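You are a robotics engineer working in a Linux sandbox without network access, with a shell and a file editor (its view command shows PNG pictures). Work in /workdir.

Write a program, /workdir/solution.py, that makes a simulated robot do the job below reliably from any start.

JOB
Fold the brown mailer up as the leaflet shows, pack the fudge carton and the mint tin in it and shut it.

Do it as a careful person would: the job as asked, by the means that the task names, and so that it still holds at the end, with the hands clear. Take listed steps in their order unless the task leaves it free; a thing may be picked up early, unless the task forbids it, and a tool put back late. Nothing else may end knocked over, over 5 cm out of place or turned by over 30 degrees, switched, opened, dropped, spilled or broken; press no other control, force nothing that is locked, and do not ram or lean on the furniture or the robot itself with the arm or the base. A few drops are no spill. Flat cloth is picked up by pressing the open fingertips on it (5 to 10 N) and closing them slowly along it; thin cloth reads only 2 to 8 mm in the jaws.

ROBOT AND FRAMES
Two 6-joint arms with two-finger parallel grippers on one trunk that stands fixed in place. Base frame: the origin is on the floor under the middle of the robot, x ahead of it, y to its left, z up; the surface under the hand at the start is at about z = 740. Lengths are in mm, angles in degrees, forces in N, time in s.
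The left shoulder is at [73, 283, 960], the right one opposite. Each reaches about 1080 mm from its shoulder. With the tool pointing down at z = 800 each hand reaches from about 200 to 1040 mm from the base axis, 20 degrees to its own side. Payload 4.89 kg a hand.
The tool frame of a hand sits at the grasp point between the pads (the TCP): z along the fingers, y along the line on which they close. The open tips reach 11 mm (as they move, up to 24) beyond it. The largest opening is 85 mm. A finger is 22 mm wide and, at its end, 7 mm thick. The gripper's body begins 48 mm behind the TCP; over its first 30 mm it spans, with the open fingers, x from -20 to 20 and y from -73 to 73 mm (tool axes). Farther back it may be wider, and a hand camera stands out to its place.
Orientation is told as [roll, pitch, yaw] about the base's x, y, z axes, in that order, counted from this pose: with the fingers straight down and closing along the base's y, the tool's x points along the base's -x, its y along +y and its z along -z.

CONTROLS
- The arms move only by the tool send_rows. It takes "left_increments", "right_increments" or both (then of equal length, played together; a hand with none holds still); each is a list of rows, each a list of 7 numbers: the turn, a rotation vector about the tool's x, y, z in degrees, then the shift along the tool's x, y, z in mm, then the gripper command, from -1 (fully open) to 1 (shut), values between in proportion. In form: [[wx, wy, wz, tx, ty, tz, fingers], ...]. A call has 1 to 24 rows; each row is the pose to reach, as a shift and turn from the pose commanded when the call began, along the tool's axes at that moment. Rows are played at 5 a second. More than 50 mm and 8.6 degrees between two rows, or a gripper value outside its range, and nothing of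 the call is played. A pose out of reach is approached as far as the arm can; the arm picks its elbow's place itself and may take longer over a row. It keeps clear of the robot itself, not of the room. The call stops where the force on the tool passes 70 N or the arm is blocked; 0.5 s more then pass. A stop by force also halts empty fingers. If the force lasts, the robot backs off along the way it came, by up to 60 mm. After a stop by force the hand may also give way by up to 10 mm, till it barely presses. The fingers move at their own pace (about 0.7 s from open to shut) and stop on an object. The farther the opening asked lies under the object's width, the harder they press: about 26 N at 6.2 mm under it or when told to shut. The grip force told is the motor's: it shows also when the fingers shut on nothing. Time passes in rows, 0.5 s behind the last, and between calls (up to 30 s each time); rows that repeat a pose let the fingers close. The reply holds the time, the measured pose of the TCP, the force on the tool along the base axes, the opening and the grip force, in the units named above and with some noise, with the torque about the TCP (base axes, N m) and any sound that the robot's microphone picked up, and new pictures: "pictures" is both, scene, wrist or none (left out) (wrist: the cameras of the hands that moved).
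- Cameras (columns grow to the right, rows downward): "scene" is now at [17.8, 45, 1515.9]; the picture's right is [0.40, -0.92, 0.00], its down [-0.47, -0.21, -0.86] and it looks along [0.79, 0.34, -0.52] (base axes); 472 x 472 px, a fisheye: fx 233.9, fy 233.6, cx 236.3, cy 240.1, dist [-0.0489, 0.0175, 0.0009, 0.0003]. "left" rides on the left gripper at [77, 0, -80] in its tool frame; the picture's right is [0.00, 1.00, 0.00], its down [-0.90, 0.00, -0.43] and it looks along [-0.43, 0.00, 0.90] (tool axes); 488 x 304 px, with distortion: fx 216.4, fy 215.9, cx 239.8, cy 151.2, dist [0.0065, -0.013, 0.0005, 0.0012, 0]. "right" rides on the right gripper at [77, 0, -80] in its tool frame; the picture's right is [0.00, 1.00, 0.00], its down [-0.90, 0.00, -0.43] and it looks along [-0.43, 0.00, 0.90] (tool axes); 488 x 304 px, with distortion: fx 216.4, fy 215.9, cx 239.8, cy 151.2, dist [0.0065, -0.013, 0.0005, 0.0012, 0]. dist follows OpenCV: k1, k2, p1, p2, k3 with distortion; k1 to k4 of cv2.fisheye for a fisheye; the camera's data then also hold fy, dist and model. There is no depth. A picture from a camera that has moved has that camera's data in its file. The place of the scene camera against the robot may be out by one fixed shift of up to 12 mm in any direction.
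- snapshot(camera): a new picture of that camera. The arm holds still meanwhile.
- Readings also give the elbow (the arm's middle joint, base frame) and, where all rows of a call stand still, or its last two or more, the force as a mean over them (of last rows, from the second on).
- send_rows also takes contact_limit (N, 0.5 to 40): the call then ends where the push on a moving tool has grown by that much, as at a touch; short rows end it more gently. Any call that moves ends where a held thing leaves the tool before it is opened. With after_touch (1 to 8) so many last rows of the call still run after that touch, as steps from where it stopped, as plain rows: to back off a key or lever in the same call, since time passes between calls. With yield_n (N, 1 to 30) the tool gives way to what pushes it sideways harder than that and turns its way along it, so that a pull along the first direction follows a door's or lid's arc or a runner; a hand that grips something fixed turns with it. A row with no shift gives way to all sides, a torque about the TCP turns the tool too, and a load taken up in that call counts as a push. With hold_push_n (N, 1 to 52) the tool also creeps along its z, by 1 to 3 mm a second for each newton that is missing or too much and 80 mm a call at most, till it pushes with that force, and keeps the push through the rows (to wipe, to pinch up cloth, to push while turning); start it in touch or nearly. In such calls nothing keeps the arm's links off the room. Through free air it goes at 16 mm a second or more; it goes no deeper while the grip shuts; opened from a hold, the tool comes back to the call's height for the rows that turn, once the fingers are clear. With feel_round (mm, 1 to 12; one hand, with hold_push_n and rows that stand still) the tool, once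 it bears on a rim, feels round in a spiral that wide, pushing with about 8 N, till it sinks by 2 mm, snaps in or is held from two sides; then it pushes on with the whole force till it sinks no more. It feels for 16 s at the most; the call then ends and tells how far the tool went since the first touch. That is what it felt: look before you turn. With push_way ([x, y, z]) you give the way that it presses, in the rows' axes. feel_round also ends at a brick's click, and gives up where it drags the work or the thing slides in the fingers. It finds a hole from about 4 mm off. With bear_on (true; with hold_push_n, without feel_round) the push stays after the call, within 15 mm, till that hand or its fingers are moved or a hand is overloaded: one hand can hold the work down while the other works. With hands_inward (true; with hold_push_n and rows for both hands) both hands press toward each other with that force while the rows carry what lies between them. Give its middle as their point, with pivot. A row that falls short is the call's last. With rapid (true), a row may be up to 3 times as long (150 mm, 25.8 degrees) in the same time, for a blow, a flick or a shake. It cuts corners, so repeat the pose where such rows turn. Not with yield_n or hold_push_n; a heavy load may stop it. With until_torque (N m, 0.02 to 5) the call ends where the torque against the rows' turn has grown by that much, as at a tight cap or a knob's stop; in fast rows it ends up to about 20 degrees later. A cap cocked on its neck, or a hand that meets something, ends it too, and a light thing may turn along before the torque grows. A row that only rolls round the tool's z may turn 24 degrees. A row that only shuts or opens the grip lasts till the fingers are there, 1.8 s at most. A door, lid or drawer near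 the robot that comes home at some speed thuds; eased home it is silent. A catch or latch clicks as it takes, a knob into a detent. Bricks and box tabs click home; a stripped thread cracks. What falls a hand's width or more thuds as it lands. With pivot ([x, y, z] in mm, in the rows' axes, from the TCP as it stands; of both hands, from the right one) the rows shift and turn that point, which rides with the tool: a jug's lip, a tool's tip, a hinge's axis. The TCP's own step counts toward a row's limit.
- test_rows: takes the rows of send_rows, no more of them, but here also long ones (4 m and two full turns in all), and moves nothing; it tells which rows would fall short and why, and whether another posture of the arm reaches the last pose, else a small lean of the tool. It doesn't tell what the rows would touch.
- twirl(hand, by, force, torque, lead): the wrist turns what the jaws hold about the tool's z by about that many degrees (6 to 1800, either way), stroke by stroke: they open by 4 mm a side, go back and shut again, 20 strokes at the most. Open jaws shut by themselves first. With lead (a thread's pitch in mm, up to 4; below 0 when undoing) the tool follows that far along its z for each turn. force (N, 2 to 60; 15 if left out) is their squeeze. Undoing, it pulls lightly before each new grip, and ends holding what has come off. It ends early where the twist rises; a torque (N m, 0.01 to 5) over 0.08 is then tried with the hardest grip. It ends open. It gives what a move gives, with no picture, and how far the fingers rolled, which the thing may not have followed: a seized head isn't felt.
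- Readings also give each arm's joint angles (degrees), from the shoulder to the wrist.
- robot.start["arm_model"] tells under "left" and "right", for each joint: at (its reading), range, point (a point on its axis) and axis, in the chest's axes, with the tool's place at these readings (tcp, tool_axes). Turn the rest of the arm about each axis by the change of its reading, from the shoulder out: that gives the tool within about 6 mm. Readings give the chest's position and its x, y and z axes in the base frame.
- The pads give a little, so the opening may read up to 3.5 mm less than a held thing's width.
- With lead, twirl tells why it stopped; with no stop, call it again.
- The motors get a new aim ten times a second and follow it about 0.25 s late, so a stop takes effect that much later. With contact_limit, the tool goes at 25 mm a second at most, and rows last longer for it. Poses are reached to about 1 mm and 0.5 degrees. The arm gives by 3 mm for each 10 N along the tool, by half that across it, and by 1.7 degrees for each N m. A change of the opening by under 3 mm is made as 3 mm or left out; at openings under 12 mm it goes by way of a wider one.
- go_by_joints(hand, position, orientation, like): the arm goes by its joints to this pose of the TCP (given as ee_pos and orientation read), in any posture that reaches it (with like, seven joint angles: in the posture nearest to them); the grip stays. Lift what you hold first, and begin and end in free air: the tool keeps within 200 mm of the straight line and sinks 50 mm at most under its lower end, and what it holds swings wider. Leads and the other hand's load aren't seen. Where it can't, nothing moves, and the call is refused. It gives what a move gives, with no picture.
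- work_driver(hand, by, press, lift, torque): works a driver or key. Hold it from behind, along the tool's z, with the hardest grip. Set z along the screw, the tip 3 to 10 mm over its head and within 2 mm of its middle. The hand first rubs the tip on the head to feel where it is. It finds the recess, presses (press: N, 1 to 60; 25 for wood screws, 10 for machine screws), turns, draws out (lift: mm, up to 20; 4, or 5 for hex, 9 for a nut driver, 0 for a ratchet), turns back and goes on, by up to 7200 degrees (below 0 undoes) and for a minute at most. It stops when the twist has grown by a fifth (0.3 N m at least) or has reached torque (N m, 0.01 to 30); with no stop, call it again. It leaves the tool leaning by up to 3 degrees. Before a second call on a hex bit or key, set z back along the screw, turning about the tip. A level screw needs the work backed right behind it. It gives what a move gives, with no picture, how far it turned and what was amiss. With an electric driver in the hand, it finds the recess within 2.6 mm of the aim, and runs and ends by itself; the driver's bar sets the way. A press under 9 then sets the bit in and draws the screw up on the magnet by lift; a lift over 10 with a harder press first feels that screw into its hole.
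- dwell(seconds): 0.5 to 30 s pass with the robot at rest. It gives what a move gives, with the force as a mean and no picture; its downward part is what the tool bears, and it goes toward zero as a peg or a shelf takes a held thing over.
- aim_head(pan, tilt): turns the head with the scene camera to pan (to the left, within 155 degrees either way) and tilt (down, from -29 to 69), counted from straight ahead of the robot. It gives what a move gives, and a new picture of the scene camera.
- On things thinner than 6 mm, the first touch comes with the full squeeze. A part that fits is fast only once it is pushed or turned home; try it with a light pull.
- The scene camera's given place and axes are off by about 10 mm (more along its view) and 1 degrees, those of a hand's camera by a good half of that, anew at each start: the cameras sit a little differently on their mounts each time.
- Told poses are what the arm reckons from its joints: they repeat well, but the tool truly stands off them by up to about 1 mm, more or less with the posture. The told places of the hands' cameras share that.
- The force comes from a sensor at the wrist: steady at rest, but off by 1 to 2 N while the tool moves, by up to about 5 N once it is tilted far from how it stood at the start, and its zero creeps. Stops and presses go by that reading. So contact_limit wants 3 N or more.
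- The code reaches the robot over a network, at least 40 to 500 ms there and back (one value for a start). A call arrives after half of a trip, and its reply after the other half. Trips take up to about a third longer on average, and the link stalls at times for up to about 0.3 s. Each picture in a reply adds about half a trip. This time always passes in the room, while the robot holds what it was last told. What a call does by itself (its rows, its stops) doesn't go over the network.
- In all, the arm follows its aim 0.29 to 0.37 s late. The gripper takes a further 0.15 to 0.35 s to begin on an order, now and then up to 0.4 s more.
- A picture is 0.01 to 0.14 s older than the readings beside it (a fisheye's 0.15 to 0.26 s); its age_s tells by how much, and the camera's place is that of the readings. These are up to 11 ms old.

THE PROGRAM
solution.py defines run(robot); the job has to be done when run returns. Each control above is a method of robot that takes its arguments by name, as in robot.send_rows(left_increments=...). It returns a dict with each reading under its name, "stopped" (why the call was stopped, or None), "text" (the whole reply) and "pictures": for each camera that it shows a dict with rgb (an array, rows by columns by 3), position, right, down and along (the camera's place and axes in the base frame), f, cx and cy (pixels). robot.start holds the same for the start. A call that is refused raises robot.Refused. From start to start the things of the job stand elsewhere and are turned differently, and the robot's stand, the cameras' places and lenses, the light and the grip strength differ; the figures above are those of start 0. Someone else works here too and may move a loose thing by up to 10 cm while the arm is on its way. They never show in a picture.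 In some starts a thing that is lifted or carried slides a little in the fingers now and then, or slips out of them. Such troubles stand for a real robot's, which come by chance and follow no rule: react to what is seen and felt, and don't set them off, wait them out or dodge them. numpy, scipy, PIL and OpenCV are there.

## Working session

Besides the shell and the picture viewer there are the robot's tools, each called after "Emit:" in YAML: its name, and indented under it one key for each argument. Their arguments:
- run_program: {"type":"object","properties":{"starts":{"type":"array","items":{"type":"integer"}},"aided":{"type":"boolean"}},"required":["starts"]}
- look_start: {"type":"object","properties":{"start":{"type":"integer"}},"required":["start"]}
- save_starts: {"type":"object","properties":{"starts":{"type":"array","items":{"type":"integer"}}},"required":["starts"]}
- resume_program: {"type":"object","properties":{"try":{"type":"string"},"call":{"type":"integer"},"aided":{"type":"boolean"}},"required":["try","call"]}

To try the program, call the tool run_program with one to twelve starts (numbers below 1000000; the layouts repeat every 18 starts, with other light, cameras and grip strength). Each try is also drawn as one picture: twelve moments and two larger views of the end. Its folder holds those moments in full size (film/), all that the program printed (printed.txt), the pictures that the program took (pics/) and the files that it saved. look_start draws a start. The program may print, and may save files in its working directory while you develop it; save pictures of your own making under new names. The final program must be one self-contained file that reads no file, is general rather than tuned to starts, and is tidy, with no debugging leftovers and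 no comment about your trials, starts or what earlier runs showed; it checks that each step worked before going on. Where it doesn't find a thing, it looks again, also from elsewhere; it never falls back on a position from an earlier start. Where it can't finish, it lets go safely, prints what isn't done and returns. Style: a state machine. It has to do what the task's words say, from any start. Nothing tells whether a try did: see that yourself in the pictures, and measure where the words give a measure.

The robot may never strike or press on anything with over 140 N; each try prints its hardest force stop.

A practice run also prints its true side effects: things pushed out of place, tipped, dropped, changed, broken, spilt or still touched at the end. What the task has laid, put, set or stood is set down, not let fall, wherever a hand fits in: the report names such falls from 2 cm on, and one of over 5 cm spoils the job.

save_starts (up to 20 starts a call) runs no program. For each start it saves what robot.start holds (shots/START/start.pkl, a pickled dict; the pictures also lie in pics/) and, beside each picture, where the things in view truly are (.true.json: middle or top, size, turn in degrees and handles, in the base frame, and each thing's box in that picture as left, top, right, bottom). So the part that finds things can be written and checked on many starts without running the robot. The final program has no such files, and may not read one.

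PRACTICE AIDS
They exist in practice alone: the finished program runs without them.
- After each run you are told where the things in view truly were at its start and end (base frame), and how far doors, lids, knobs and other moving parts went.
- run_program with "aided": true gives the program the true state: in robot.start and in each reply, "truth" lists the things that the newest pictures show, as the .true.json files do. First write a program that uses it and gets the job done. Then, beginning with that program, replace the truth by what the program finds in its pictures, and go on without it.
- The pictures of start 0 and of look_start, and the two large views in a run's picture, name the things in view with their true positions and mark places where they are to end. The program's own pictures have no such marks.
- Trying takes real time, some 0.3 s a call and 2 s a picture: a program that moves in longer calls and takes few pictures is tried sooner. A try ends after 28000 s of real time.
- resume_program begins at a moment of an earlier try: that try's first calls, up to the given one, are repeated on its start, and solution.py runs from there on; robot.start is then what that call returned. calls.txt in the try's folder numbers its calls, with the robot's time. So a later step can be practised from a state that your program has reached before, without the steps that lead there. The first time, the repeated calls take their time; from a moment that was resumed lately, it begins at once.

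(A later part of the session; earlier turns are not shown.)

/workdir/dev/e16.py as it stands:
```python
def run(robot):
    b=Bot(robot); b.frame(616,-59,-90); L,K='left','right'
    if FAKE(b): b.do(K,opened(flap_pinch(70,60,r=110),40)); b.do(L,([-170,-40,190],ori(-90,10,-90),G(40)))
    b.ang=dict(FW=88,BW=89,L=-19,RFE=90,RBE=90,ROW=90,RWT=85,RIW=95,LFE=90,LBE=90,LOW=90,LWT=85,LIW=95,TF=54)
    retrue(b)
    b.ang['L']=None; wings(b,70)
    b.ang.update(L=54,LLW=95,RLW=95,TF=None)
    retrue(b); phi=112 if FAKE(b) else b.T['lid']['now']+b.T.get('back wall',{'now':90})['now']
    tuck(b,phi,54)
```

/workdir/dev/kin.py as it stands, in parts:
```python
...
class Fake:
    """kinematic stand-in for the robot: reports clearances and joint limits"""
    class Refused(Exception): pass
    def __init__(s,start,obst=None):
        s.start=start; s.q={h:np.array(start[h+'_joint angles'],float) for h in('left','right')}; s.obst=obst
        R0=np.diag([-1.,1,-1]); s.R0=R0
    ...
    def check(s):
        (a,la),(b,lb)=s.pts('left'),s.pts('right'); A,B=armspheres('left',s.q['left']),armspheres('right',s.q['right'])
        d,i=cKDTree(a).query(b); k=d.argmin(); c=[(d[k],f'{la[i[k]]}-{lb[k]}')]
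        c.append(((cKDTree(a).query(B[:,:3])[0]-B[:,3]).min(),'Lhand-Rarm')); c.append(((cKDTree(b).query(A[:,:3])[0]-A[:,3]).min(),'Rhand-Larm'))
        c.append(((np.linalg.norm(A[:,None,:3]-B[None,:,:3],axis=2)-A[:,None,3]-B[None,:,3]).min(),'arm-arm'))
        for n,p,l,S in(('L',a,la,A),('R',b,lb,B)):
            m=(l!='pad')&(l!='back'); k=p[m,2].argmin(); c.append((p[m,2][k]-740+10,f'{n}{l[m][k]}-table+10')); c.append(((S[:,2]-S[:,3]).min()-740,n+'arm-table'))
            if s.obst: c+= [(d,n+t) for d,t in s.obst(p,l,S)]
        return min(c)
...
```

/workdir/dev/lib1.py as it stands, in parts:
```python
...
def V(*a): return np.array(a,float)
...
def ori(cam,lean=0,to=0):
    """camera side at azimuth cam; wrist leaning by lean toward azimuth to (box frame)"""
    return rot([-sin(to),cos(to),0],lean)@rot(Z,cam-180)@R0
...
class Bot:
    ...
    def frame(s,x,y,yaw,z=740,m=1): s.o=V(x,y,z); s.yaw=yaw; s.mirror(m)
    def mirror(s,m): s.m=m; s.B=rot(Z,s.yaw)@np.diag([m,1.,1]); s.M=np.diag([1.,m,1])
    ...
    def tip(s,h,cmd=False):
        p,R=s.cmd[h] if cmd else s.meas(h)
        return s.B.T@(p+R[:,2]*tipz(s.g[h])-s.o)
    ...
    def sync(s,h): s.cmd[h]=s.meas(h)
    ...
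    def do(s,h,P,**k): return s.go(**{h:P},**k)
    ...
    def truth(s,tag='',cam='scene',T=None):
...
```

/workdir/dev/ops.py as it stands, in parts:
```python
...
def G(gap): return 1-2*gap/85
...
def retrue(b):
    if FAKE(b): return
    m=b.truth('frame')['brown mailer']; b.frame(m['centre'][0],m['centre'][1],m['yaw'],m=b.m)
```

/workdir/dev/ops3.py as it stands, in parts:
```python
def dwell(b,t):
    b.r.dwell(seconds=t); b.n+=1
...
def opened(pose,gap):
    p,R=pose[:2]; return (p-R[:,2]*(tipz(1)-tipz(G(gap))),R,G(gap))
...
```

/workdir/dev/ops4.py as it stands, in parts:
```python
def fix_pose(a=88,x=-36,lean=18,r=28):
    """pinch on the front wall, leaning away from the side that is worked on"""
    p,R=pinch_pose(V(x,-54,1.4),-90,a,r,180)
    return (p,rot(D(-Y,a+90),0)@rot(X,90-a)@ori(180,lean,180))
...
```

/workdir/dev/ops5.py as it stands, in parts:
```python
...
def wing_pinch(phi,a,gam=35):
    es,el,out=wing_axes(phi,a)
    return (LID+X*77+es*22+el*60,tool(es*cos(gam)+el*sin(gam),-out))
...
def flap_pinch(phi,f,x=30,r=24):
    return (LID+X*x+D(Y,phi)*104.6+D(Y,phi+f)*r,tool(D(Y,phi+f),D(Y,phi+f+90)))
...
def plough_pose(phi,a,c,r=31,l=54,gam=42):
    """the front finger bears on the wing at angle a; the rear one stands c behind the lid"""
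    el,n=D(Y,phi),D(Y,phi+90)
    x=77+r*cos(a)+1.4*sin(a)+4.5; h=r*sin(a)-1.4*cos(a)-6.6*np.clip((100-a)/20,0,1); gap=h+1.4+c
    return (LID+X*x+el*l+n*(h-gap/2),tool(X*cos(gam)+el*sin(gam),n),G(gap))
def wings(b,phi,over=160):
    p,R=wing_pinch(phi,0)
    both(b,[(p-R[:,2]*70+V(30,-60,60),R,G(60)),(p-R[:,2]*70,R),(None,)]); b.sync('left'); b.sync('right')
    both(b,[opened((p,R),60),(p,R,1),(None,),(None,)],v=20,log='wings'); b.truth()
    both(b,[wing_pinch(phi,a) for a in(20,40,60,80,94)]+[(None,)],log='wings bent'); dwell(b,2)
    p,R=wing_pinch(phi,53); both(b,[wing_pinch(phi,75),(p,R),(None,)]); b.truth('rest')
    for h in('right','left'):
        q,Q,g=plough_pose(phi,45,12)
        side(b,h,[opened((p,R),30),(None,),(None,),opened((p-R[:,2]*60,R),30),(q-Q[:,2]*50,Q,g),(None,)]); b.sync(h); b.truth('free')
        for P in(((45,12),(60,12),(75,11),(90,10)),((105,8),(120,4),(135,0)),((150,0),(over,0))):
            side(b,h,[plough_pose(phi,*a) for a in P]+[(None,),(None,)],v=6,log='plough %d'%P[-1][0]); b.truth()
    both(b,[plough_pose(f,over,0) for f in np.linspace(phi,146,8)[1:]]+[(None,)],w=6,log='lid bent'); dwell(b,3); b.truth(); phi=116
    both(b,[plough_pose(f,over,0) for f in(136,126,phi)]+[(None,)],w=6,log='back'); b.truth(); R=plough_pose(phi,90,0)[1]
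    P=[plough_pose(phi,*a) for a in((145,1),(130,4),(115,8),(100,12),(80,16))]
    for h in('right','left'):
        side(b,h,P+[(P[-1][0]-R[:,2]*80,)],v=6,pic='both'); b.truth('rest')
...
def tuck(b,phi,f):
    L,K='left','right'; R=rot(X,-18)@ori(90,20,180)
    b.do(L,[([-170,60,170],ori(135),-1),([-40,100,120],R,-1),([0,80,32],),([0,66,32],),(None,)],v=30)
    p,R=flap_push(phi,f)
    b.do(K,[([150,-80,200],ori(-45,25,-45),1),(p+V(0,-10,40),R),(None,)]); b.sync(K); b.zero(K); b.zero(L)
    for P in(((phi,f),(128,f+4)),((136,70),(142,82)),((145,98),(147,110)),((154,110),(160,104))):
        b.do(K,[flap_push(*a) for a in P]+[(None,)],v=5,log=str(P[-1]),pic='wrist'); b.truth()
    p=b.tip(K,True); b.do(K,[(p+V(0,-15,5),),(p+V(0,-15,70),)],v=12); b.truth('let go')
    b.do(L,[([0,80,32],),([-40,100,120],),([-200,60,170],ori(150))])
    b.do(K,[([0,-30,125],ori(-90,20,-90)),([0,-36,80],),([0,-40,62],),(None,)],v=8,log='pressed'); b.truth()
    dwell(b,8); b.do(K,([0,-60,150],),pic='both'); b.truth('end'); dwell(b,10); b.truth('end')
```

Emit:
resume_program:
  try: "030_start0"
  call: 223
  aided: true

```text
start 0: the program ran to its end; ended at 521 s after 54 calls; force stops 0; side effects: gran mailer lid is still touched; gran mailer right dust is still touched; gran mailer left dust is still touched; picture: runs/032_start0/film.png
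truly, at the start (base frame, mm): brown mailer middle [685.0, 101.0, 741.0], turned 168.0 degrees; fudge carton middle [743.0, 352.0, 749.0], turned 175.0 degrees; brown mailer inside top [684.0, 97.0, 743.0], turned 168.0 degrees; mint tin middle [812.0, -246.0, 749.0], turned 172.0 degrees; brown mailer tuck flap middle [632.0, -137.0, 741.0], turned to -0.0 degrees (shut 90.0, open 0.0); brown mailer left lid wing middle [745.0, -83.0, 741.0], turned to 0.0 degrees (shut 90.0, open 0.0); brown mailer lid middle [649.0, -61.0, 741.0], turned to -0.0 degrees (shut 90.0, open 0.0); brown mailer right front ear middle [596.0, 204.0, 741.0], turned to -0.0 degrees (shut 90.0, open 0.0); brown mailer front wall middle [703.0, 182.0, 741.0], turned to 0.0 degrees (shut 90.0, open 0.0); brown mailer left back ear middle [773.0, -3.0, 741.0], turned to 0.0 degrees (shut 90.0, open 0.0); brown mailer right lid wing middle [553.0, -40.0, 741.0], turned to 0.0 degrees (shut 90.0, open 0.0); brown mailer back wall middle [667.0, 19.0, 741.0], turned to -0.0 degrees (shut 90.0, open 0.0); brown mailer right outer wall middle [570.0, 126.0, 741.0], turned to -0.0 degrees (shut 90.0, open 0.0); brown mailer left front ear middle [809.0, 158.0, 741.0], turned to -0.0 degrees (shut 90.0, open 0.0); brown mailer right wall top middle [538.0, 133.0, 741.0], turned to -0.0 degrees (shut 90.0, open 0.0); brown mailer right inner wall middle [506.0, 140.0, 741.0], turned to -0.0 degrees (shut 90.0, open 0.0)
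truly, at the end (base frame, mm): brown mailer middle [603.0, -135.0, 808.0], turned 170.0 degrees; brown mailer inside top [602.0, -139.0, 808.0], turned 170.0 degrees; mint tin middle [812.0, -246.0, 749.0], turned 172.0 degrees; brown mailer right lid wing middle [566.0, -200.0, 907.0], turned to 172.0 degrees (shut 90.0, open 0.0); brown mailer left lid wing middle [706.0, -211.0, 860.0], turned to 48.1 degrees (shut 90.0, open 0.0); brown mailer left wall top middle [696.0, -175.0, 832.0], turned to 93.3 degrees (shut 90.0, open 0.0); brown mailer right wall top middle [537.0, -148.0, 887.0], turned to 80.4 degrees (shut 90.0, open 0.0); brown mailer lid middle [617.0, -212.0, 888.0], turned to 22.6 degrees (shut 90.0, open 0.0); brown mailer left front ear middle [697.0, -135.0, 816.0], turned to 89.5 degrees (shut 90.0, open 0.0); brown mailer left outer wall middle [692.0, -163.0, 805.0], turned to 89.5 degrees (shut 90.0, open 0.0); brown mailer left inner wall middle [686.0, -162.0, 807.0], turned to 86.0 degrees (shut 90.0, open 0.0); brown mailer right inner wall middle [534.0, -136.0, 861.0], turned to 98.8 degrees (shut 90.0, open 0.0); brown mailer right outer wall middle [527.0, -134.0, 862.0], turned to 89.6 degrees (shut 90.0, open 0.0); brown mailer left back ear middle [680.0, -188.0, 793.0], turned to 89.5 degrees (shut 90.0, open 0.0); brown mailer tuck flap middle [643.0, -199.0, 956.0], turned to 43.5 degrees (shut 90.0, open 0.0); brown mailer right front ear middle [539.0, -107.0, 871.0], turned to 89.5 degrees (shut 90.0, open 0.0)
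truly, parts that move: brown mailer tuck flap turns from 90 (shut) to 0 (open) degrees: -0 at the start, -0 to 54.1 on the way, 43.5 at the end; brown mailer left lid wing turns from 90 (shut) to 0 (open) degrees: 0 at the start, -0.5 to 110 on the way, 48.1 at the end; brown mailer lid turns from 90 (shut) to 0 (open) degrees: -0 at the start, -20.5 to 52.7 on the way, 22.6 at the end; brown mailer right front ear turns from 90 (shut) to 0 (open) degrees: -0 at the start, -0 to 89.5 on the way, 89.5 at the end; brown mailer front wall turns from 90 (shut) to 0 (open) degrees: 0 at the start, 0 to 89.5 on the way, 89.5 at the end; brown mailer left back ear turns from 90 (shut) to 0 (open) degrees: 0 at the start, 0 to 91.1 on the way, 89.5 at the end; brown mailer right lid wing turns from 90 (shut) to 0 (open) degrees: 0 at the start, 0 to 172 on the way, 172 at the end; brown mailer back wall turns from 90 (shut) to 0 (open) degrees: -0 at the start, -0 to 90.9 on the way, 88.8 at the end
d thing left the tool; the comman 
  TRUTH  (array([28., -0.,  2.]), 0.0, 0) BW=91 LFE=90 LIW=89 LLW=107 LOW=90 LWT=91 L=24 RIW=99 RLW=167 ROW=90 RWT=80 TF=45
  TRUTH rest (array([152.,   3.,  36.]), -11.0, 21) BW=91 FW=90 LIW=89 LLW=72 LOW=90 LWT=91 L=24 RIW=99 RLW=129 ROW=90 RWT=80 TF=45
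  TRUTH rest (array([152.,   3.,  35.]), -10.0, 21) BW=91 FW=90 LIW=89 LLW=70 LWT=91 L=23 RFE=90 RIW=99 RLW=129 ROW=90 RWT=80 TF=45
  TRUTH frame (array([152.,   3.,  35.]), -10.0, 21) BW=91 FW=90 LIW=89 LLW=70 LWT=91 L=23 RFE=90 RIW=99 RLW=129 ROW=90 RWT=80 TF=45
[35]  L tip[-48.   97.  121.7] cmd[-0. 66. 32.] F[ 1.3 -0.1  0.3] gap 85.3  ['left hand out of reach, approached as far as the arm can: row 16 (row 16: joint 3 at its e']
[37] (128, 58) R tip[  0.2 -35.6 162. ] cmd[  0.  -34.4 144.7] F[  5.9 -10.2  38.2] gap 10.1  
  TRUTH  (array([-72.6, -43.3,  59. ]), -92.0, 36) LBE=90 LFE=90 LIW=85 LLW=65 LOW=90 LWT=96 L=28 RFE=90 RIW=99 RLW=172 ROW=90 RWT=80 TF=26
[39] (142, 82) R tip[ -1.8 -57.4 112.2] cmd[ -0.  -58.1  99.8] F[ 2.1 -3.8 24.9] gap 10.4  
  TRUTH  (array([-84.6,  -9.8,  32. ]), -94.0, 35) LBE=90 LFE=90 LIW=85 LLW=63 LOW=90 LWT=96 L=29 RFE=90 RIW=99 RLW=172 ROW=90 RWT=80 TF=19
[41] (147, 110) R tip[  1.5 -51.   98.8] cmd[ -0.  -49.5  80.4] F[ 16.3 -12.5  44.4] gap 15.8  
  TRUTH  (array([-90.3,  -0.7,  37. ]), -94.0, 42) LBE=89 LFE=90 LIW=84 LLW=62 LOW=90 LWT=96 L=30 RFE=90 RIW=99 RLW=172 ROW=90 RWT=80 TF=36
[43] (160, 104) R tip[ -1.3 -53.7  79.5] cmd[ -0.  -56.3  57.8] F[11.8  2.  51.5] gap 17.6  
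  TRUTH  (array([-90.3,  -0.7,  37. ]), -94.0, 42) BW=87 LBE=89 LFE=90 LIW=84 LLW=61 LOW=89 LWT=96 L=31 RIW=99 RLW=172 ROW=90 RWT=80 TF=45
  TRUTH let go (array([-70.8, -18.6,  58. ]), -95.0, 25) BW=89 LBE=90 LFE=90 LIW=85 LLW=60 LOW=90 LWT=95 L=23 RIW=99 RLW=172 ROW=90 RWT=80 TF=43
[47]  L tip[-49.2  98.1 122.6] cmd[-200.   60.  170.] F[-0.5 -0.1  0.1] gap 85.3  ['left hand out of reach, approached as far as the arm can: row 1 (row 1: joint 3 at its end']
[48] pressed R tip[ -0.9 -43.5  84.1] cmd[  0. -40.  62.] F[ 19.7 -29.8  48.1] gap 10.4  
  TRUTH  (array([-86. ,   4.1,  32. ]), -85.0, 35) LBE=90 LFE=90 LIW=84 LLW=58 LOW=90 LWT=96 L=28 RFE=90 RIW=99 RLW=172 ROW=90 RWT=80 TF=44
  TRUTH end (array([-72.1, -29. ,  68. ]), -90.0, 30) LBE=90 LFE=90 LIW=86 LLW=48 LOW=90 LWT=93 L=23 RFE=90 RIW=99 RLW=172 ROW=90 RWT=80 TF=44
  TRUTH end (array([-72.1, -29. ,  68. ]), -90.0, 30) LBE=90 LFE=90 LIW=86 LLW=48 LOW=90 LWT=93 L=23 RFE=90 RIW=99 RLW=172 ROW=90 RWT=80 TF=44
```

```bash
cd /workdir; cut -c1-200 runs/032_start0/printed.txt | head -32
```

```text
  TRUTH frame (array([0., 0., 1.]), 0.0, 0) BW=90 LFE=90 LIW=89 LOW=90 LWT=91 L=-20 RIW=99 ROW=90 RWT=80 TF=54
[3] wings L tip[-98.4  74.7 117.1] cmd[-99.   75.1 116.8] F[ 0.7 -1.5  0.8] gap 2.9 R tip[ 99.6  75.7 117.2] cmd[ 99.   75.1 116.8] F[-0.8 -0.3 -0.3] gap 2.9  
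  TRUTH  (array([0., 0., 2.]), 0.0, 0) BW=90 LFE=90 LIW=89 LOW=90 LWT=91 L=-20 RIW=99 ROW=90 RWT=80 TF=54
[5] wings bent L tip[-75.2  54.1 125. ] cmd[-75.5  54.5 124.3] F[ 0.3 -0.1  0.1] gap 2.9 R tip[ 75.9  54.9 125.4] cmd[ 75.5  54.5 124.3] F[-0.6  0.4  1.9] gap 3.2  
  TRUTH rest (array([ 2., -0.,  2.]), 1.0, 0) BW=90 LFE=90 LIW=89 LLW=52 LOW=90 LWT=91 L=-20 RIW=99 RLW=54 ROW=90 RWT=80 TF=54
  TRUTH free (array([1., 1., 2.]), 1.0, 0) BW=90 LFE=90 LIW=89 LLW=52 LOW=90 LWT=91 L=-20 RIW=99 RLW=52 ROW=90 RWT=80 TF=54
[11] plough 90 R tip[ 82.7  65.4 113.6] cmd[ 82.9  65.4 113.9] F[ 1.7 -0.8 -0.8] gap 40.0  
  TRUTH  (array([-1., -4.,  3.]), -2.0, 1) BW=90 LFE=90 LIW=89 LLW=56 LOW=90 LWT=91 L=-20 RIW=99 RLW=94 ROW=90 RWT=80 TF=54
[13] plough 135 R tip[ 61.   62.5 114.6] cmd[ 60.6  63.  114.8] F[1.2 0.2 0.1] gap 24.5  
  TRUTH  (array([-0., -1.,  2.]), 0.0, 0) BW=90 LFE=90 LIW=89 LLW=53 LOW=90 LWT=91 L=-20 RIW=99 RLW=136 ROW=90 RWT=80 TF=54
[15] plough 160 R tip[ 52.4  67.5 112.4] cmd[ 52.8  68.1 112.9] F[ 0.   0.  -0.4] gap 14.4  
  TRUTH  (array([-0., -1.,  2.]), 0.0, 0) BW=90 LFE=90 LIW=89 LLW=53 LOW=90 LWT=91 L=-20 RIW=99 RLW=160 ROW=90 RWT=80 TF=54
  TRUTH free (array([-1.,  1.,  2.]), -1.0, 0) BW=90 FW=89 LIW=89 LLW=51 LOW=90 LWT=91 L=-20 RIW=99 RLW=160 ROW=90 RWT=80 TF=54
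[19] plough 90 L tip[-83.9  64.7 113.9] cmd[-82.9  65.4 113.9] F[-0.6 -1.2  0.4] gap 39.2  
  TRUTH  (array([ 3., -1.,  2.]), 2.0, 1) BW=90 LFE=90 LIW=89 LLW=89 LOW=90 LWT=91 L=-20 RIW=99 RLW=162 ROW=90 RWT=80 TF=54
[21] plough 135 L tip[-61.   62.6 114.9] cmd[-60.6  63.  114.8] F[-1.  -1.8  0.7] gap 24.5  
  TRUTH  (array([24., -0.,  3.]), 1.0, 1) BW=90 LFE=90 LIW=89 LLW=93 LOW=90 LWT=91 L=-19 RIW=99 RLW=167 ROW=90 RWT=80 TF=52
[23] plough 160 L tip[-53.7  68.  113.1] cmd[-52.8  68.1 112.9] F[-1.9 -2.1  1.1] gap 13.7  
  TRUTH  (array([29., -1.,  4.]), 0.0, 1) BW=90 LFE=90 LIW=89 LLW=110 LOW=90 LWT=91 L=-20 RIW=99 RLW=168 ROW=90 RWT=80 TF=46
[25] lid bent L tip[-54.6   5.9  88. ] cmd[-52.8   6.9  86.2] F[-2.7 -2.5  1.6] gap 13.7 R tip[54.   4.7 87.4] cmd[52.8  6.9 86.2] F[2.1 0.1 0.8] gap 14.0  
  TRUTH  (array([28., -2.,  1.]), -1.0, 0) FW=90 LFE=90 LIW=89 LLW=103 LOW=90 LWT=91 L=53 RIW=99 RLW=168 ROW=90 RWT=80 TF=46
   ( stopped in row 7 (left hand): the held thing left the tool; the commanded pose is now the measured one )
[28] back L tip[-53.8  25.6 106.9] cmd[-53.8  25.6 106.9] F[-1.  -1.8  0.4] gap 13.7 R tip[ 53.6  25.7 107. ] cmd[ 53.6  25.7 107. ] F[ 0.6 -0.6 -0.1] gap 14.4 stopped in row 7 (left hand): the held t
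  TRUTH  (array([28., -0.,  2.]), 0.0, 0) BW=91 LFE=90 LIW=89 LLW=107 LOW=90 LWT=91 L=24 RIW=99 RLW=167 ROW=90 RWT=80 TF=45
  TRUTH rest (array([152.,   3.,  36.]), -11.0, 21) BW=91 FW=90 LIW=89 LLW=72 LOW=90 LWT=91 L=24 RIW=99 RLW=129 ROW=90 RWT=80 TF=45
  TRUTH rest (array([152.,   3.,  35.]), -10.0, 21) BW=91 FW=90 LIW=89 LLW=70 LWT=91 L=23 RFE=90 RIW=99 RLW=129 ROW=90 RWT=80 TF=45
  TRUTH frame (array([152.,   3.,  35.]), -10.0, 21) BW=91 FW=90 LIW=89 LLW=70 LWT=91 L=23 RFE=90 RIW=99 RLW=129 ROW=90 RWT=80 TF=45
[35]  L tip[-48.   97.  121.7] cmd[-0. 66. 32.] F[ 1.3 -0.1  0.3] gap 85.3  ['left hand out of reach, approached as far as the arm can: row 16 (row 16: joint 3 at its e']
[37] (128, 58) R tip[  0.2 -35.6 162. ] cmd[  0.  -34.4 144.7] F[  5.9 -10.2  38.2] gap 10.1  
  TRUTH  (array([-72.6, -43.3,  59. ]), -92.0, 36) LBE=90 LFE=90 LIW=85 LLW=65 LOW=90 LWT=96 L=28 RFE=90 RIW=99 RLW=172 ROW=90 RWT=80 TF=26
[39] (142, 82) R tip[ -1.8 -57.4 112.2] cmd[ -0.  -58.1  99.8] F[ 2.1 -3.8 24.9] gap 10.4  
  TRUTH  (array([-84.6,  -9.8,  32. ]), -94.0, 35) LBE=90 LFE=90 LIW=85 LLW=63 LOW=90 LWT=96 L=29 RFE=90 RIW=99 RLW=172 ROW=90 RWT=80 TF=19
```

```bash
cd /workdir/dev
python3 - <<'E'
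s=open('ops5.py').read()
s=s.replace("gap=h+1.4+c\n","gap=max(h+1.4+c,4)\n")
s+='''
def wall_pose(y=-5,lean=22): return (V(-85,y,36),ori(-90,lean,-90))
def take_wall(b,h,y=-5,lean=22):
    p,R=wall_pose(y,lean)
    b.do(h,[(p-R[:,2]*110+V(-20,0,20),R,G(40)),(p-R[:,2]*70,),(None,)]); b.sync(h)
    b.do(h,[opened((p,R),40),(p,R,1),(None,),(None,)],v=20,log='wall')
def let_go(b,h,d=90):
    p,R=b.tip(h,True),b.R(h); b.do(h,[opened((p,R),40),(None,),(None,),opened((p-R[:,2]*d,R),40)],v=25)
def wing(b,h,phi,over=160):
    p,R,g=plough_pose(phi,-40,12)
    b.do(h,[(V(230,20,190),ori(0,30,0),g),(p-R[:,2]*70,R,g),(None,)]); b.sync(h)
    for P in(((-40,12),(-20,12),(0,12),(20,12),(45,12)),((60,12),(75,11),(90,10)),((105,8),(120,4),(135,0)),((150,0),(over,0))):
        b.do(h,[plough_pose(phi,*a) for a in P]+[(None,),(None,)],v=8,log='plough %d'%P[-1][0]); b.truth()
    dwell(b,4)
    P=[plough_pose(phi,*a) for a in((145,1,33),(130,3,38),(115,6,48),(100,10,60))]
    b.do(h,P+[(P[-1][0]-R[:,2]*80,),(V(220,-30,200),ori(-60,20,0))],v=12,pic='wrist'); b.truth('rest')
def flap(b,K,F,phi):
    p,R=flap_pinch(phi,0)
    b.do(K,[(p-R[:,2]*60+V(50,-20,10),ori(0),G(60)),(p-R[:,2]*60,R),(None,)]); b.sync(K)
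    b.do(K,[opened((p,R),60),(p,R,1),(None,),(None,)],v=20,log='flap'); b.truth()
    b.do(K,[flap_pinch(*a) for a in((phi-4,30),(phi-8,60),(phi-12,85),(phi-14,108))]+[(None,)],log='flap bent'); b.truth()
    b.do(K,[flap_pinch(*a) for a in((phi-8,85),(phi,60),(85,54),(102,50))]+[(None,)],log='102'); b.truth()
    let_go(b,F,60); b.do(F,([-220,-20,170],ori(-135))); b.truth()
    b.do(K,[flap_pinch(*a) for a in((115,45),(130,38),(144,32))]+[(None,)],v=15,log='144'); dwell(b,3); b.truth()
    b.do(K,[flap_pinch(*a) for a in((130,42),(116,52))]+[opened(flap_pinch(116,52),40),(None,),(None,),opened(flap_pinch(116,52,r=100),40),([120,-90,230],ori(-90,20,-90))],v=25); b.truth('rest')
'''
s=s.replace("b.do(L,[([-170,60,170],ori(135),-1),","b.do(L,[([-200,60,170],ori(135),-1),")
open('ops5.py','w').write(s)
open('e17.py','w').write('''def run(robot):
    b=Bot(robot); b.frame(617,-59,-90); L,K='left','right'
    if FAKE(b): b.mirror(-1); b.do(K,fix_pose()+(1,)); b.do(L,([84.8,-6,91],ori(-90,40,-90),G(25))); b.mirror(1)
    b.ang=dict(FW=88,BW=89,L=-19,RFE=90,RBE=90,ROW=90,RWT=85,RIW=95,LFE=90,LBE=90,LOW=90,LWT=85,LIW=95)
    b.do(L,([-200,-20,170],ori(-90))); let_go(b,K,130); retrue(b)
    b.mirror(-1); take_wall(b,K); b.ang['RLW']=None; wing(b,L,70); let_go(b,K); b.do(K,([-200,-20,190],ori(-90)))
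    b.mirror(1); retrue(b); b.ang['LLW']=95; take_wall(b,L,-15,30); wing(b,K,70); b.ang.update(RLW=95,TF=None)
    flap(b,K,L,70)
    b.ang.update(L=54,LLW=95,RLW=95,TF=None)
    retrue(b); phi=112 if FAKE(b) else b.T['lid']['now']+b.T.get('back wall',{'now':90})['now']
    if FAKE(b) or min(b.T[n+' lid wing']['now'] for n in HANDS)>86: tuck(b,phi,54)
''')
E
./mk lib1.py model.py ops.py ops2.py ops3.py ops4.py ops5.py e17.py; python3 off.py 0
```

```text
   CHECK call 3: 11 Rknuckle-FW+6
   CHECK call 6: 11 Rknuckle-LWT+6
   CHECK call 7: 11 Rknuckle-LWT+6
   CHECK call 8: 11 Rknuckle-LWT+6
  step  8
   CHECK call 9: 11 Rknuckle-LWT+6
  step  9
   CHECK call 10: 11 Rknuckle-LWT+6
  step  10
   CHECK call 11: 9 Llink-L+6
  step  11
   CHECK call 12: 10 Lknuckle-L+6
  step rest 13
   CHECK call 16: 7 Lknuckle-LIW+6
   CHECK call 17: 7 Lknuckle-LIW+6
   CHECK call 18: 7 Lknuckle-LIW+6
  step  19
   CHECK call 19: 7 Lknuckle-LIW+6
  step  20
   CHECK call 20: 7 Lknuckle-LIW+6
  step  21
   CHECK call 21: 7 Lknuckle-LIW+6
  step  22
   CHECK call 22: 7 Lknuckle-LIW+6
  step rest 24
   CHECK call 23: 7 Lknuckle-LIW+6
   CHECK call 24: 7 Lknuckle-LIW+6
  step  26
   CHECK call 25: 7 Lknuckle-LIW+6
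  step  27
   CHECK call 26: 7 Lknuckle-LIW+6
  step  28
   CHECK call 27: 12 Lknuckle-FW+6
  step  30
   CHECK call 29: -22 Rarm-table
  step  32
   CHECK call 30: -2 Rarm-table
  step rest 34
   CHECK call 33: 7 Lknuckle-BW+6
   CHECK call 34: 7 Lknuckle-BW+6
   CHECK call 35: 7 Lknuckle-BW+6
  step  38
   CHECK call 36: 7 Lknuckle-BW+6
  step  39
   CHECK call 37: 7 Lknuckle-BW+6
  step  40
   CHECK call 38: 7 Lknuckle-BW+6
  step  41
   CHECK call 39: 7 Lknuckle-BW+6
  step let go 42
   CHECK call 41: 10 Rknuckle-L+6
  step  44
  step end 46
  step end 47
worst (np.float64(-21.50777084445599), 'Rarm-table', 29) t 130 {'left': array([  13.,   30.,    0.,   86.,  115.,   90., -107.]), 'right': array([ 27.,  18.,   0., 112., 148.,  99.,  26.])}
```

```bash
cd /workdir/dev; python3 - <<'E'
s=open('kin.py').read()
s=s.replace("c.append(((S[:,2]-S[:,3]).min()-740,n+'arm-table'))","c.append(((np.hypot(np.maximum(S[:,2]-740,0),np.maximum(s.edge-S[:,0],0))-S[:,3]).min(),n+'arm-table'))")
s=s.replace("    class Refused(Exception): pass\n","    class Refused(Exception): pass\n    edge=440\n")
open('kin.py','w').write(s)
s=open('ops5.py').read()
s=s.replace("def wall_pose(y=-5,lean=22): return (V(-85,y,36)","def wall_pose(y=-5,lean=22): return (V(-85,y,40)")
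open('ops5.py','w').write(s)
E
sed -i 's/take_wall(b,L,-15,30)/take_wall(b,L,-22,22)/' e17.py; ./mk lib1.py model.py ops.py ops2.py ops3.py ops4.py ops5.py e17.py; python3 off.py 0 | grep -v step | grep -v knuckle-BW
```

```text
   CHECK call 3: 11 Rknuckle-FW+6
   CHECK call 6: 15 Rknuckle-LWT+6
   CHECK call 7: 15 Rknuckle-LWT+6
   CHECK call 8: 15 Rknuckle-LWT+6
   CHECK call 9: 15 Rknuckle-LWT+6
   CHECK call 10: 11 Lknuckle-L+6
   CHECK call 11: 9 Llink-L+6
   CHECK call 12: 10 Lknuckle-L+6
   CHECK call 16: 15 Lknuckle-LWT+6
   CHECK call 17: 15 Lknuckle-LWT+6
   CHECK call 18: 15 Lknuckle-LWT+6
   CHECK call 19: 15 Lknuckle-LWT+6
   CHECK call 20: 11 Rknuckle-L+6
   CHECK call 21: 9 Rlink-L+6
   CHECK call 22: 10 Rknuckle-L+6
   CHECK call 23: 15 Lknuckle-LWT+6
   CHECK call 24: 15 Lknuckle-LWT+6
   CHECK call 25: 15 Lknuckle-LWT+6
   CHECK call 26: 15 Lknuckle-LWT+6
   CHECK call 27: 13 palm-box
   CHECK call 41: 10 Rknuckle-L+6
```

Emit:
resume_program:
  try: "029_start0"
  call: 210
  aided: true

```text
start 0: the program ran to its end; ended at 487 s after 51 calls; force stops 0; side effects: none; picture: runs/033_start0/film.png
truly, at the start (base frame, mm): brown mailer middle [685.0, 101.0, 741.0], turned 168.0 degrees; fudge carton middle [743.0, 352.0, 749.0], turned 175.0 degrees; brown mailer inside top [684.0, 97.0, 743.0], turned 168.0 degrees; mint tin middle [812.0, -246.0, 749.0], turned 172.0 degrees; brown mailer tuck flap middle [632.0, -137.0, 741.0], turned to -0.0 degrees (shut 90.0, open 0.0); brown mailer left lid wing middle [745.0, -83.0, 741.0], turned to 0.0 degrees (shut 90.0, open 0.0); brown mailer lid middle [649.0, -61.0, 741.0], turned to -0.0 degrees (shut 90.0, open 0.0); brown mailer right front ear middle [596.0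, 204.0, 741.0], turned to -0.0 degrees (shut 90.0, open 0.0); brown mailer front wall middle [703.0, 182.0, 741.0], turned to 0.0 degrees (shut 90.0, open 0.0); brown mailer left back ear middle [773.0, -3.0, 741.0], turned to 0.0 degrees (shut 90.0, open 0.0); brown mailer right lid wing middle [553.0, -40.0, 741.0], turned to 0.0 degrees (shut 90.0, open 0.0); brown mailer back wall middle [667.0, 19.0, 741.0], turned to -0.0 degrees (shut 90.0, open 0.0); brown mailer right outer wall middle [570.0, 126.0, 741.0], turned to -0.0 degrees (shut 90.0, open 0.0); brown mailer left front ear middle [809.0, 158.0, 741.0], turned to -0.0 degrees (shut 90.0, open 0.0); brown mailer right wall top middle [538.0, 133.0, 741.0], turned to -0.0 degrees (shut 90.0, open 0.0); brown mailer right inner wall middle [506.0, 140.0, 741.0], turned to -0.0 degrees (shut 90.0, open 0.0)
truly, at the end (base frame, mm): brown mailer middle [721.0, -34.0, 807.0], turned -81.0 degrees; fudge carton middle [743.0, 352.0, 749.0], turned 175.0 degrees; mint tin middle [812.0, -246.0, 749.0], turned 172.0 degrees; brown mailer left lid wing middle [599.0, 48.0, 812.0], turned to -0.6 degrees (shut 90.0, open 0.0); brown mailer left wall top middle [651.0, 42.0, 794.0], turned to 91.1 degrees (shut 90.0, open 0.0); brown mailer left outer wall middle [679.0, 50.0, 800.0], turned to 89.5 degrees (shut 90.0, open 0.0); brown mailer right lid wing middle [628.0, -147.0, 813.0], turned to -4.3 degrees (shut 90.0, open 0.0); brown mailer back wall middle [681.0, -40.0, 854.0], turned to 89.3 degrees (shut 90.0, open 0.0); brown mailer lid middle [614.0, -50.0, 813.0], turned to 31.3 degrees (shut 90.0, open 0.0); brown mailer right wall top middle [676.0, -127.0, 794.0], turned to 82.4 degrees (shut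 90.0, open 0.0); brown mailer tuck flap middle [558.0, -58.0, 760.0], turned to 0.9 degrees (shut 90.0, open 0.0); brown mailer right outer wall middle [705.0, -126.0, 800.0], turned to 89.6 degrees (shut 90.0, open 0.0); brown mailer right inner wall middle [703.0, -119.0, 800.0], turned to 96.8 degrees (shut 90.0, open 0.0); brown mailer front wall middle [704.0, -36.0, 748.0], turned to 89.8 degrees (shut 90.0, open 0.0)
truly, parts that move: brown mailer tuck flap turns from 90 (shut) to 0 (open) degrees: -0 at the start, -1.2 to 2.9 on the way, 0.9 at the end; brown mailer left lid wing turns from 90 (shut) to 0 (open) degrees: 0 at the start, -0.6 to 14.1 on the way, -0.6 at the end; brown mailer lid turns from 90 (shut) to 0 (open) degrees: -0 at the start, -19 to 51.9 on the way, 31.3 at the end; brown mailer right front ear turns from 90 (shut) to 0 (open) degrees: -0 at the start, -0 to -0 on the way, -0 at the end; brown mailer front wall turns from 90 (shut) to 0 (open) degrees: 0 at the start, 0 to 89.8 on the way, 89.8 at the end; brown mailer left back ear turns from 90 (shut) to 0 (open) degrees: 0 at the start, 0 to 89.5 on the way, 89.5 at the end; brown mailer right lid wing turns from 90 (shut) to 0 (open) degrees: 0 at the start, -4.3 to 4.2 on the way, -4.3 at the end; brown mailer back wall turns from 90 (shut) to 0 (open) degrees: -0 at the start, -0 to 91.3 on the way, 89.3 at the end
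 RIW=100 ROW=90 RWT=80
[13] plough 160 L tip[ 52.7  68.5 112.9] cmd[ 52.8  68.1 112.9] F[-1.1 -0.9  0.9] gap 13.3  
  TRUTH  (array([0., 0., 2.]), 0.0, 0) BW=91 FW=89 LBE=90 LIW=88 LOW=90 LWT=92 L=7 RIW=100 ROW=90 RWT=80
  TRUTH rest (array([0., 0., 2.]), 0.0, 0) BW=91 FW=89 LBE=90 LFE=90 LIW=88 LOW=90 LWT=92 RIW=100 ROW=90 RWT=80
  TRUTH frame (array([0., 0., 1.]), 0.0, 0) LBE=90 LFE=90 LIW=88 LOW=90 LWT=92 RIW=101 ROW=90 RWT=79
[22] wall L tip[-85.2 -21.7  40.7] cmd[-85. -22.  40.] F[-0.6 -0.4  0. ] gap 9.7  
[24] plough 45 R tip[104.2  72.7 111.5] cmd[104.4  72.6 111.3] F[ 0.6 -0.  -0.5] gap 28.1  
  TRUTH  (array([-0., -1.,  2.]), 0.0, 0) BW=91 FW=90 LBE=90 LFE=90 LIW=89 LOW=90 LWT=92 ROW=90 RWT=79
[26] plough 90 R tip[ 82.8  65.4 114.1] cmd[ 82.9  65.4 113.9] F[-0.1  1.3 -1.3] gap 39.6  
  TRUTH  (array([-0., -1.,  2.]), 0.0, 0) FW=90 LBE=90 LFE=90 LIW=89 LOW=90 LWT=92 L=12 RIW=101 RLW=4 ROW=90 RWT=79
[28] plough 135 R tip[ 60.6  62.8 115.2] cmd[ 60.6  63.  114.8] F[0.  0.8 0.6] gap 24.8  
  TRUTH  (array([-1., -1.,  2.]), 0.0, 0) FW=90 LBE=90 LFE=90 LIW=89 LOW=90 LWT=92 L=10 RIW=101 RWT=79
[30] plough 160 R tip[ 52.4  68.3 113.1] cmd[ 52.8  68.1 112.9] F[-0.1  0.7 -0.4] gap 13.0  
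  TRUTH  (array([-0., -1.,  2.]), 0.0, 0) BW=91 FW=90 LBE=90 LFE=90 LIW=89 LOW=90 LWT=92 L=7 RWT=79
  TRUTH rest (array([-0., -1.,  2.]), 0.0, 0) BW=91 FW=90 LIW=89 LOW=90 LWT=92 RIW=101 ROW=90 RWT=79
[36] flap R tip[ 29.3  97.8 181.3] cmd[ 30.   98.6 181.2] F[ 0.9 -0.1 -0.5] gap 0.0  
  TRUTH  (array([-0., -1.,  2.]), 0.0, 0) BW=91 FW=90 LIW=89 LOW=90 LWT=92 RIW=101 ROW=90 RWT=79
[38] flap bent R tip[ 31.3  87.  158.4] cmd[ 30.   90.  153.7] F[-1.   1.9 13.7] gap 0.0  
  TRUTH  (array([-0., -2.,  2.]), -1.0, 1) BW=86 FW=90 LIW=88 LOW=90 LWT=92 L=52 RIW=98 ROW=90 RWT=82
[40] 102 R tip[ 30.2  10.8 175.8] cmd[ 30.   11.7 174. ] F[-1.6  0.9  2.9] gap 0.0  
  TRUTH  (array([ 1., -1.,  3.]), 0.0, 1) BW=86 FW=90 LIW=88 LOW=90 LWT=92 L=52 RIW=98 ROW=90 RWT=82
  TRUTH  (array([1., 7., 1.]), 0.0, 0) BW=89 FW=90 LIW=88 LOW=90 LWT=91 L=48 RIW=98 ROW=90 RWT=82
[45] 144 R tip[ 29.9 -53.8 123.7] cmd[ 30.  -54.  123.6] F[-1.4  0.4 -0.4] gap 0.0  
  TRUTH  (array([-24., 104.,  67.]), 9.0, 102) BW=89 FW=90 LIW=88 LOW=90 LWT=91 L=31 RIW=97 RLW=-4 ROW=90 RWT=82
  TRUTH rest (array([-24., 104.,  67.]), 9.0, 102) BW=89 FW=90 LIW=88 LOW=90 LWT=91 L=31 RIW=97 RLW=-4 ROW=90 RWT=82
  TRUTH frame (array([-24., 104.,  67.]), 9.0, 102) BW=89 FW=90 LIW=88 LOW=90 LWT=91 L=31 RIW=97 RLW=-4 ROW=90 RWT=82
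```

```bash
cd /workdir; cut -c1-170 runs/033_start0/printed.txt | sed 's/L[BF]E=[0-9]* //g; s/R[BF]E=[0-9]* //g; s/[LR][IO]W=[0-9]* //g; s/[LR]WT=[0-9]* //g' | head -36
```

```text
  TRUTH frame (array([-1.,  0.,  1.]), 0.0, 0) BW=89 FW=89 L=-19 RWT=80
[5] wall R tip[-85.3  -4.2  39.8] cmd[-85.  -5.  40.] F[ 0.4 -0.6 -1.1] gap 9.7  
[7] plough 45 L tip[104.7  73.  111.6] cmd[104.4  72.6 111.3] F[0.5 0.4 0.7] gap 27.7  
  TRUTH  (array([ 0., -1.,  3.]), 1.0, 1) BW=91 FW=89 LLW=14 L=-7 RWT=80
[9] plough 90 L tip[ 82.5  65.6 113.8] cmd[ 82.9  65.4 113.9] F[-0.5 -0.1  0.4] gap 40.0  
  TRUTH  (array([ 0., -1.,  3.]), 1.0, 1) BW=91 FW=89 LLW=5 L=12 RWT=80
[11] plough 135 L tip[ 60.7  63.5 115.6] cmd[ 60.6  63.  114.8] F[ 0.2 -0.1  3.1] gap 24.5  
  TRUTH  (array([ 0., -1.,  2.]), 0.0, 0) BW=91 FW=89 L=10 RWT=80
[13] plough 160 L tip[ 52.7  68.5 112.9] cmd[ 52.8  68.1 112.9] F[-1.1 -0.9  0.9] gap 13.3  
  TRUTH  (array([0., 0., 2.]), 0.0, 0) BW=91 FW=89 L=7 RWT=80
  TRUTH rest (array([0., 0., 2.]), 0.0, 0) BW=91 FW=89 RWT=80
  TRUTH frame (array([0., 0., 1.]), 0.0, 0) RWT=79
[22] wall L tip[-85.2 -21.7  40.7] cmd[-85. -22.  40.] F[-0.6 -0.4  0. ] gap 9.7  
[24] plough 45 R tip[104.2  72.7 111.5] cmd[104.4  72.6 111.3] F[ 0.6 -0.  -0.5] gap 28.1  
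  TRUTH  (array([-0., -1.,  2.]), 0.0, 0) BW=91 FW=90 RWT=79
[26] plough 90 R tip[ 82.8  65.4 114.1] cmd[ 82.9  65.4 113.9] F[-0.1  1.3 -1.3] gap 39.6  
  TRUTH  (array([-0., -1.,  2.]), 0.0, 0) FW=90 L=12 RLW=4 RWT=79
[28] plough 135 R tip[ 60.6  62.8 115.2] cmd[ 60.6  63.  114.8] F[0.  0.8 0.6] gap 24.8  
  TRUTH  (array([-1., -1.,  2.]), 0.0, 0) FW=90 L=10 RWT=79
[30] plough 160 R tip[ 52.4  68.3 113.1] cmd[ 52.8  68.1 112.9] F[-0.1  0.7 -0.4] gap 13.0  
  TRUTH  (array([-0., -1.,  2.]), 0.0, 0) BW=91 FW=90 L=7 RWT=79
  TRUTH rest (array([-0., -1.,  2.]), 0.0, 0) BW=91 FW=90 RWT=79
[36] flap R tip[ 29.3  97.8 181.3] cmd[ 30.   98.6 181.2] F[ 0.9 -0.1 -0.5] gap 0.0  
  TRUTH  (array([-0., -1.,  2.]), 0.0, 0) BW=91 FW=90 RWT=79
[38] flap bent R tip[ 31.3  87.  158.4] cmd[ 30.   90.  153.7] F[-1.   1.9 13.7] gap 0.0  
  TRUTH  (array([-0., -2.,  2.]), -1.0, 1) BW=86 FW=90 L=52 RWT=82
[40] 102 R tip[ 30.2  10.8 175.8] cmd[ 30.   11.7 174. ] F[-1.6  0.9  2.9] gap 0.0  
  TRUTH  (array([ 1., -1.,  3.]), 0.0, 1) BW=86 FW=90 L=52 RWT=82
  TRUTH  (array([1., 7., 1.]), 0.0, 0) BW=89 FW=90 L=48 RWT=82
[45] 144 R tip[ 29.9 -53.8 123.7] cmd[ 30.  -54.  123.6] F[-1.4  0.4 -0.4] gap 0.0  
  TRUTH  (array([-24., 104.,  67.]), 9.0, 102) BW=89 FW=90 L=31 RLW=-4 RWT=82
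  TRUTH rest (array([-24., 104.,  67.]), 9.0, 102) BW=89 FW=90 L=31 RLW=-4 RWT=82
  TRUTH frame (array([-24., 104.,  67.]), 9.0, 102) BW=89 FW=90 L=31 RLW=-4 RWT=82
```

```bash
cd /workdir/dev
python3 - <<'E'
s=open('ops5.py').read()
s=s.replace('''    p,R,g=plough_pose(phi,-40,12)
    b.do(h,[(V(230,20,190),ori(0,30,0),g),(p-R[:,2]*70,R,g),(None,)]); b.sync(h)
    for P in(((-40,12),(-20,12),(0,12),(20,12),(45,12)),((60,12),(75,11),(90,10)),((105,8),(120,4),(135,0)),((150,0),(over,0))):
''','''    p,R=wing_pinch(phi,0)
    b.do(h,[(p-R[:,2]*70+V(30,-60,60),R,G(60)),(p-R[:,2]*70,R),(None,)]); b.sync(h)
    b.do(h,[opened((p,R),60),(p,R,1),(None,),(None,)],v=20,log='wing'); b.truth()
    b.do(h,[wing_pinch(phi,a) for a in(20,40,60,80,95,108)]+[(None,)]*4,log='wing bent'); b.truth()
    p,R=wing_pinch(phi,60); q,Q,g=plough_pose(phi,50,12)
    b.do(h,[wing_pinch(phi,84),(p,R),opened((p,R),30),(None,),(None,),opened((p-R[:,2]*60,R),30),(q-Q[:,2]*50,Q,g),(None,)]); b.sync(h); b.truth('free')
    for P in(((50,12),(62,12),(75,11),(90,10)),((105,8),(120,4),(135,0)),((150,0),(over,0))):
''')
open('ops5.py','w').write(s)
s=open('e17.py').read()
s=s.replace("    flap(b,K,L,70)\n","    if not FAKE(b) and b.T['right lid wing']['now']<86: return\n    flap(b,K,L,70)\n")
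open('e17.py','w').write(s)
E
./mk lib1.py model.py ops.py ops2.py ops3.py ops4.py ops5.py e17.py; python3 off.py 0 | grep -v step | grep -v knuckle-BW | grep -v ': 15'
```

```text
   CHECK call 3: 11 Rknuckle-FW+6
   CHECK call 12: 11 Lknuckle-L+6
   CHECK call 13: 9 Llink-L+6
   CHECK call 14: 10 Lknuckle-L+6
   CHECK call 24: 11 Rknuckle-L+6
   CHECK call 25: 9 Rlink-L+6
   CHECK call 26: 10 Rknuckle-L+6
   CHECK call 31: 13 palm-box
   CHECK call 45: 10 Rknuckle-L+6
```

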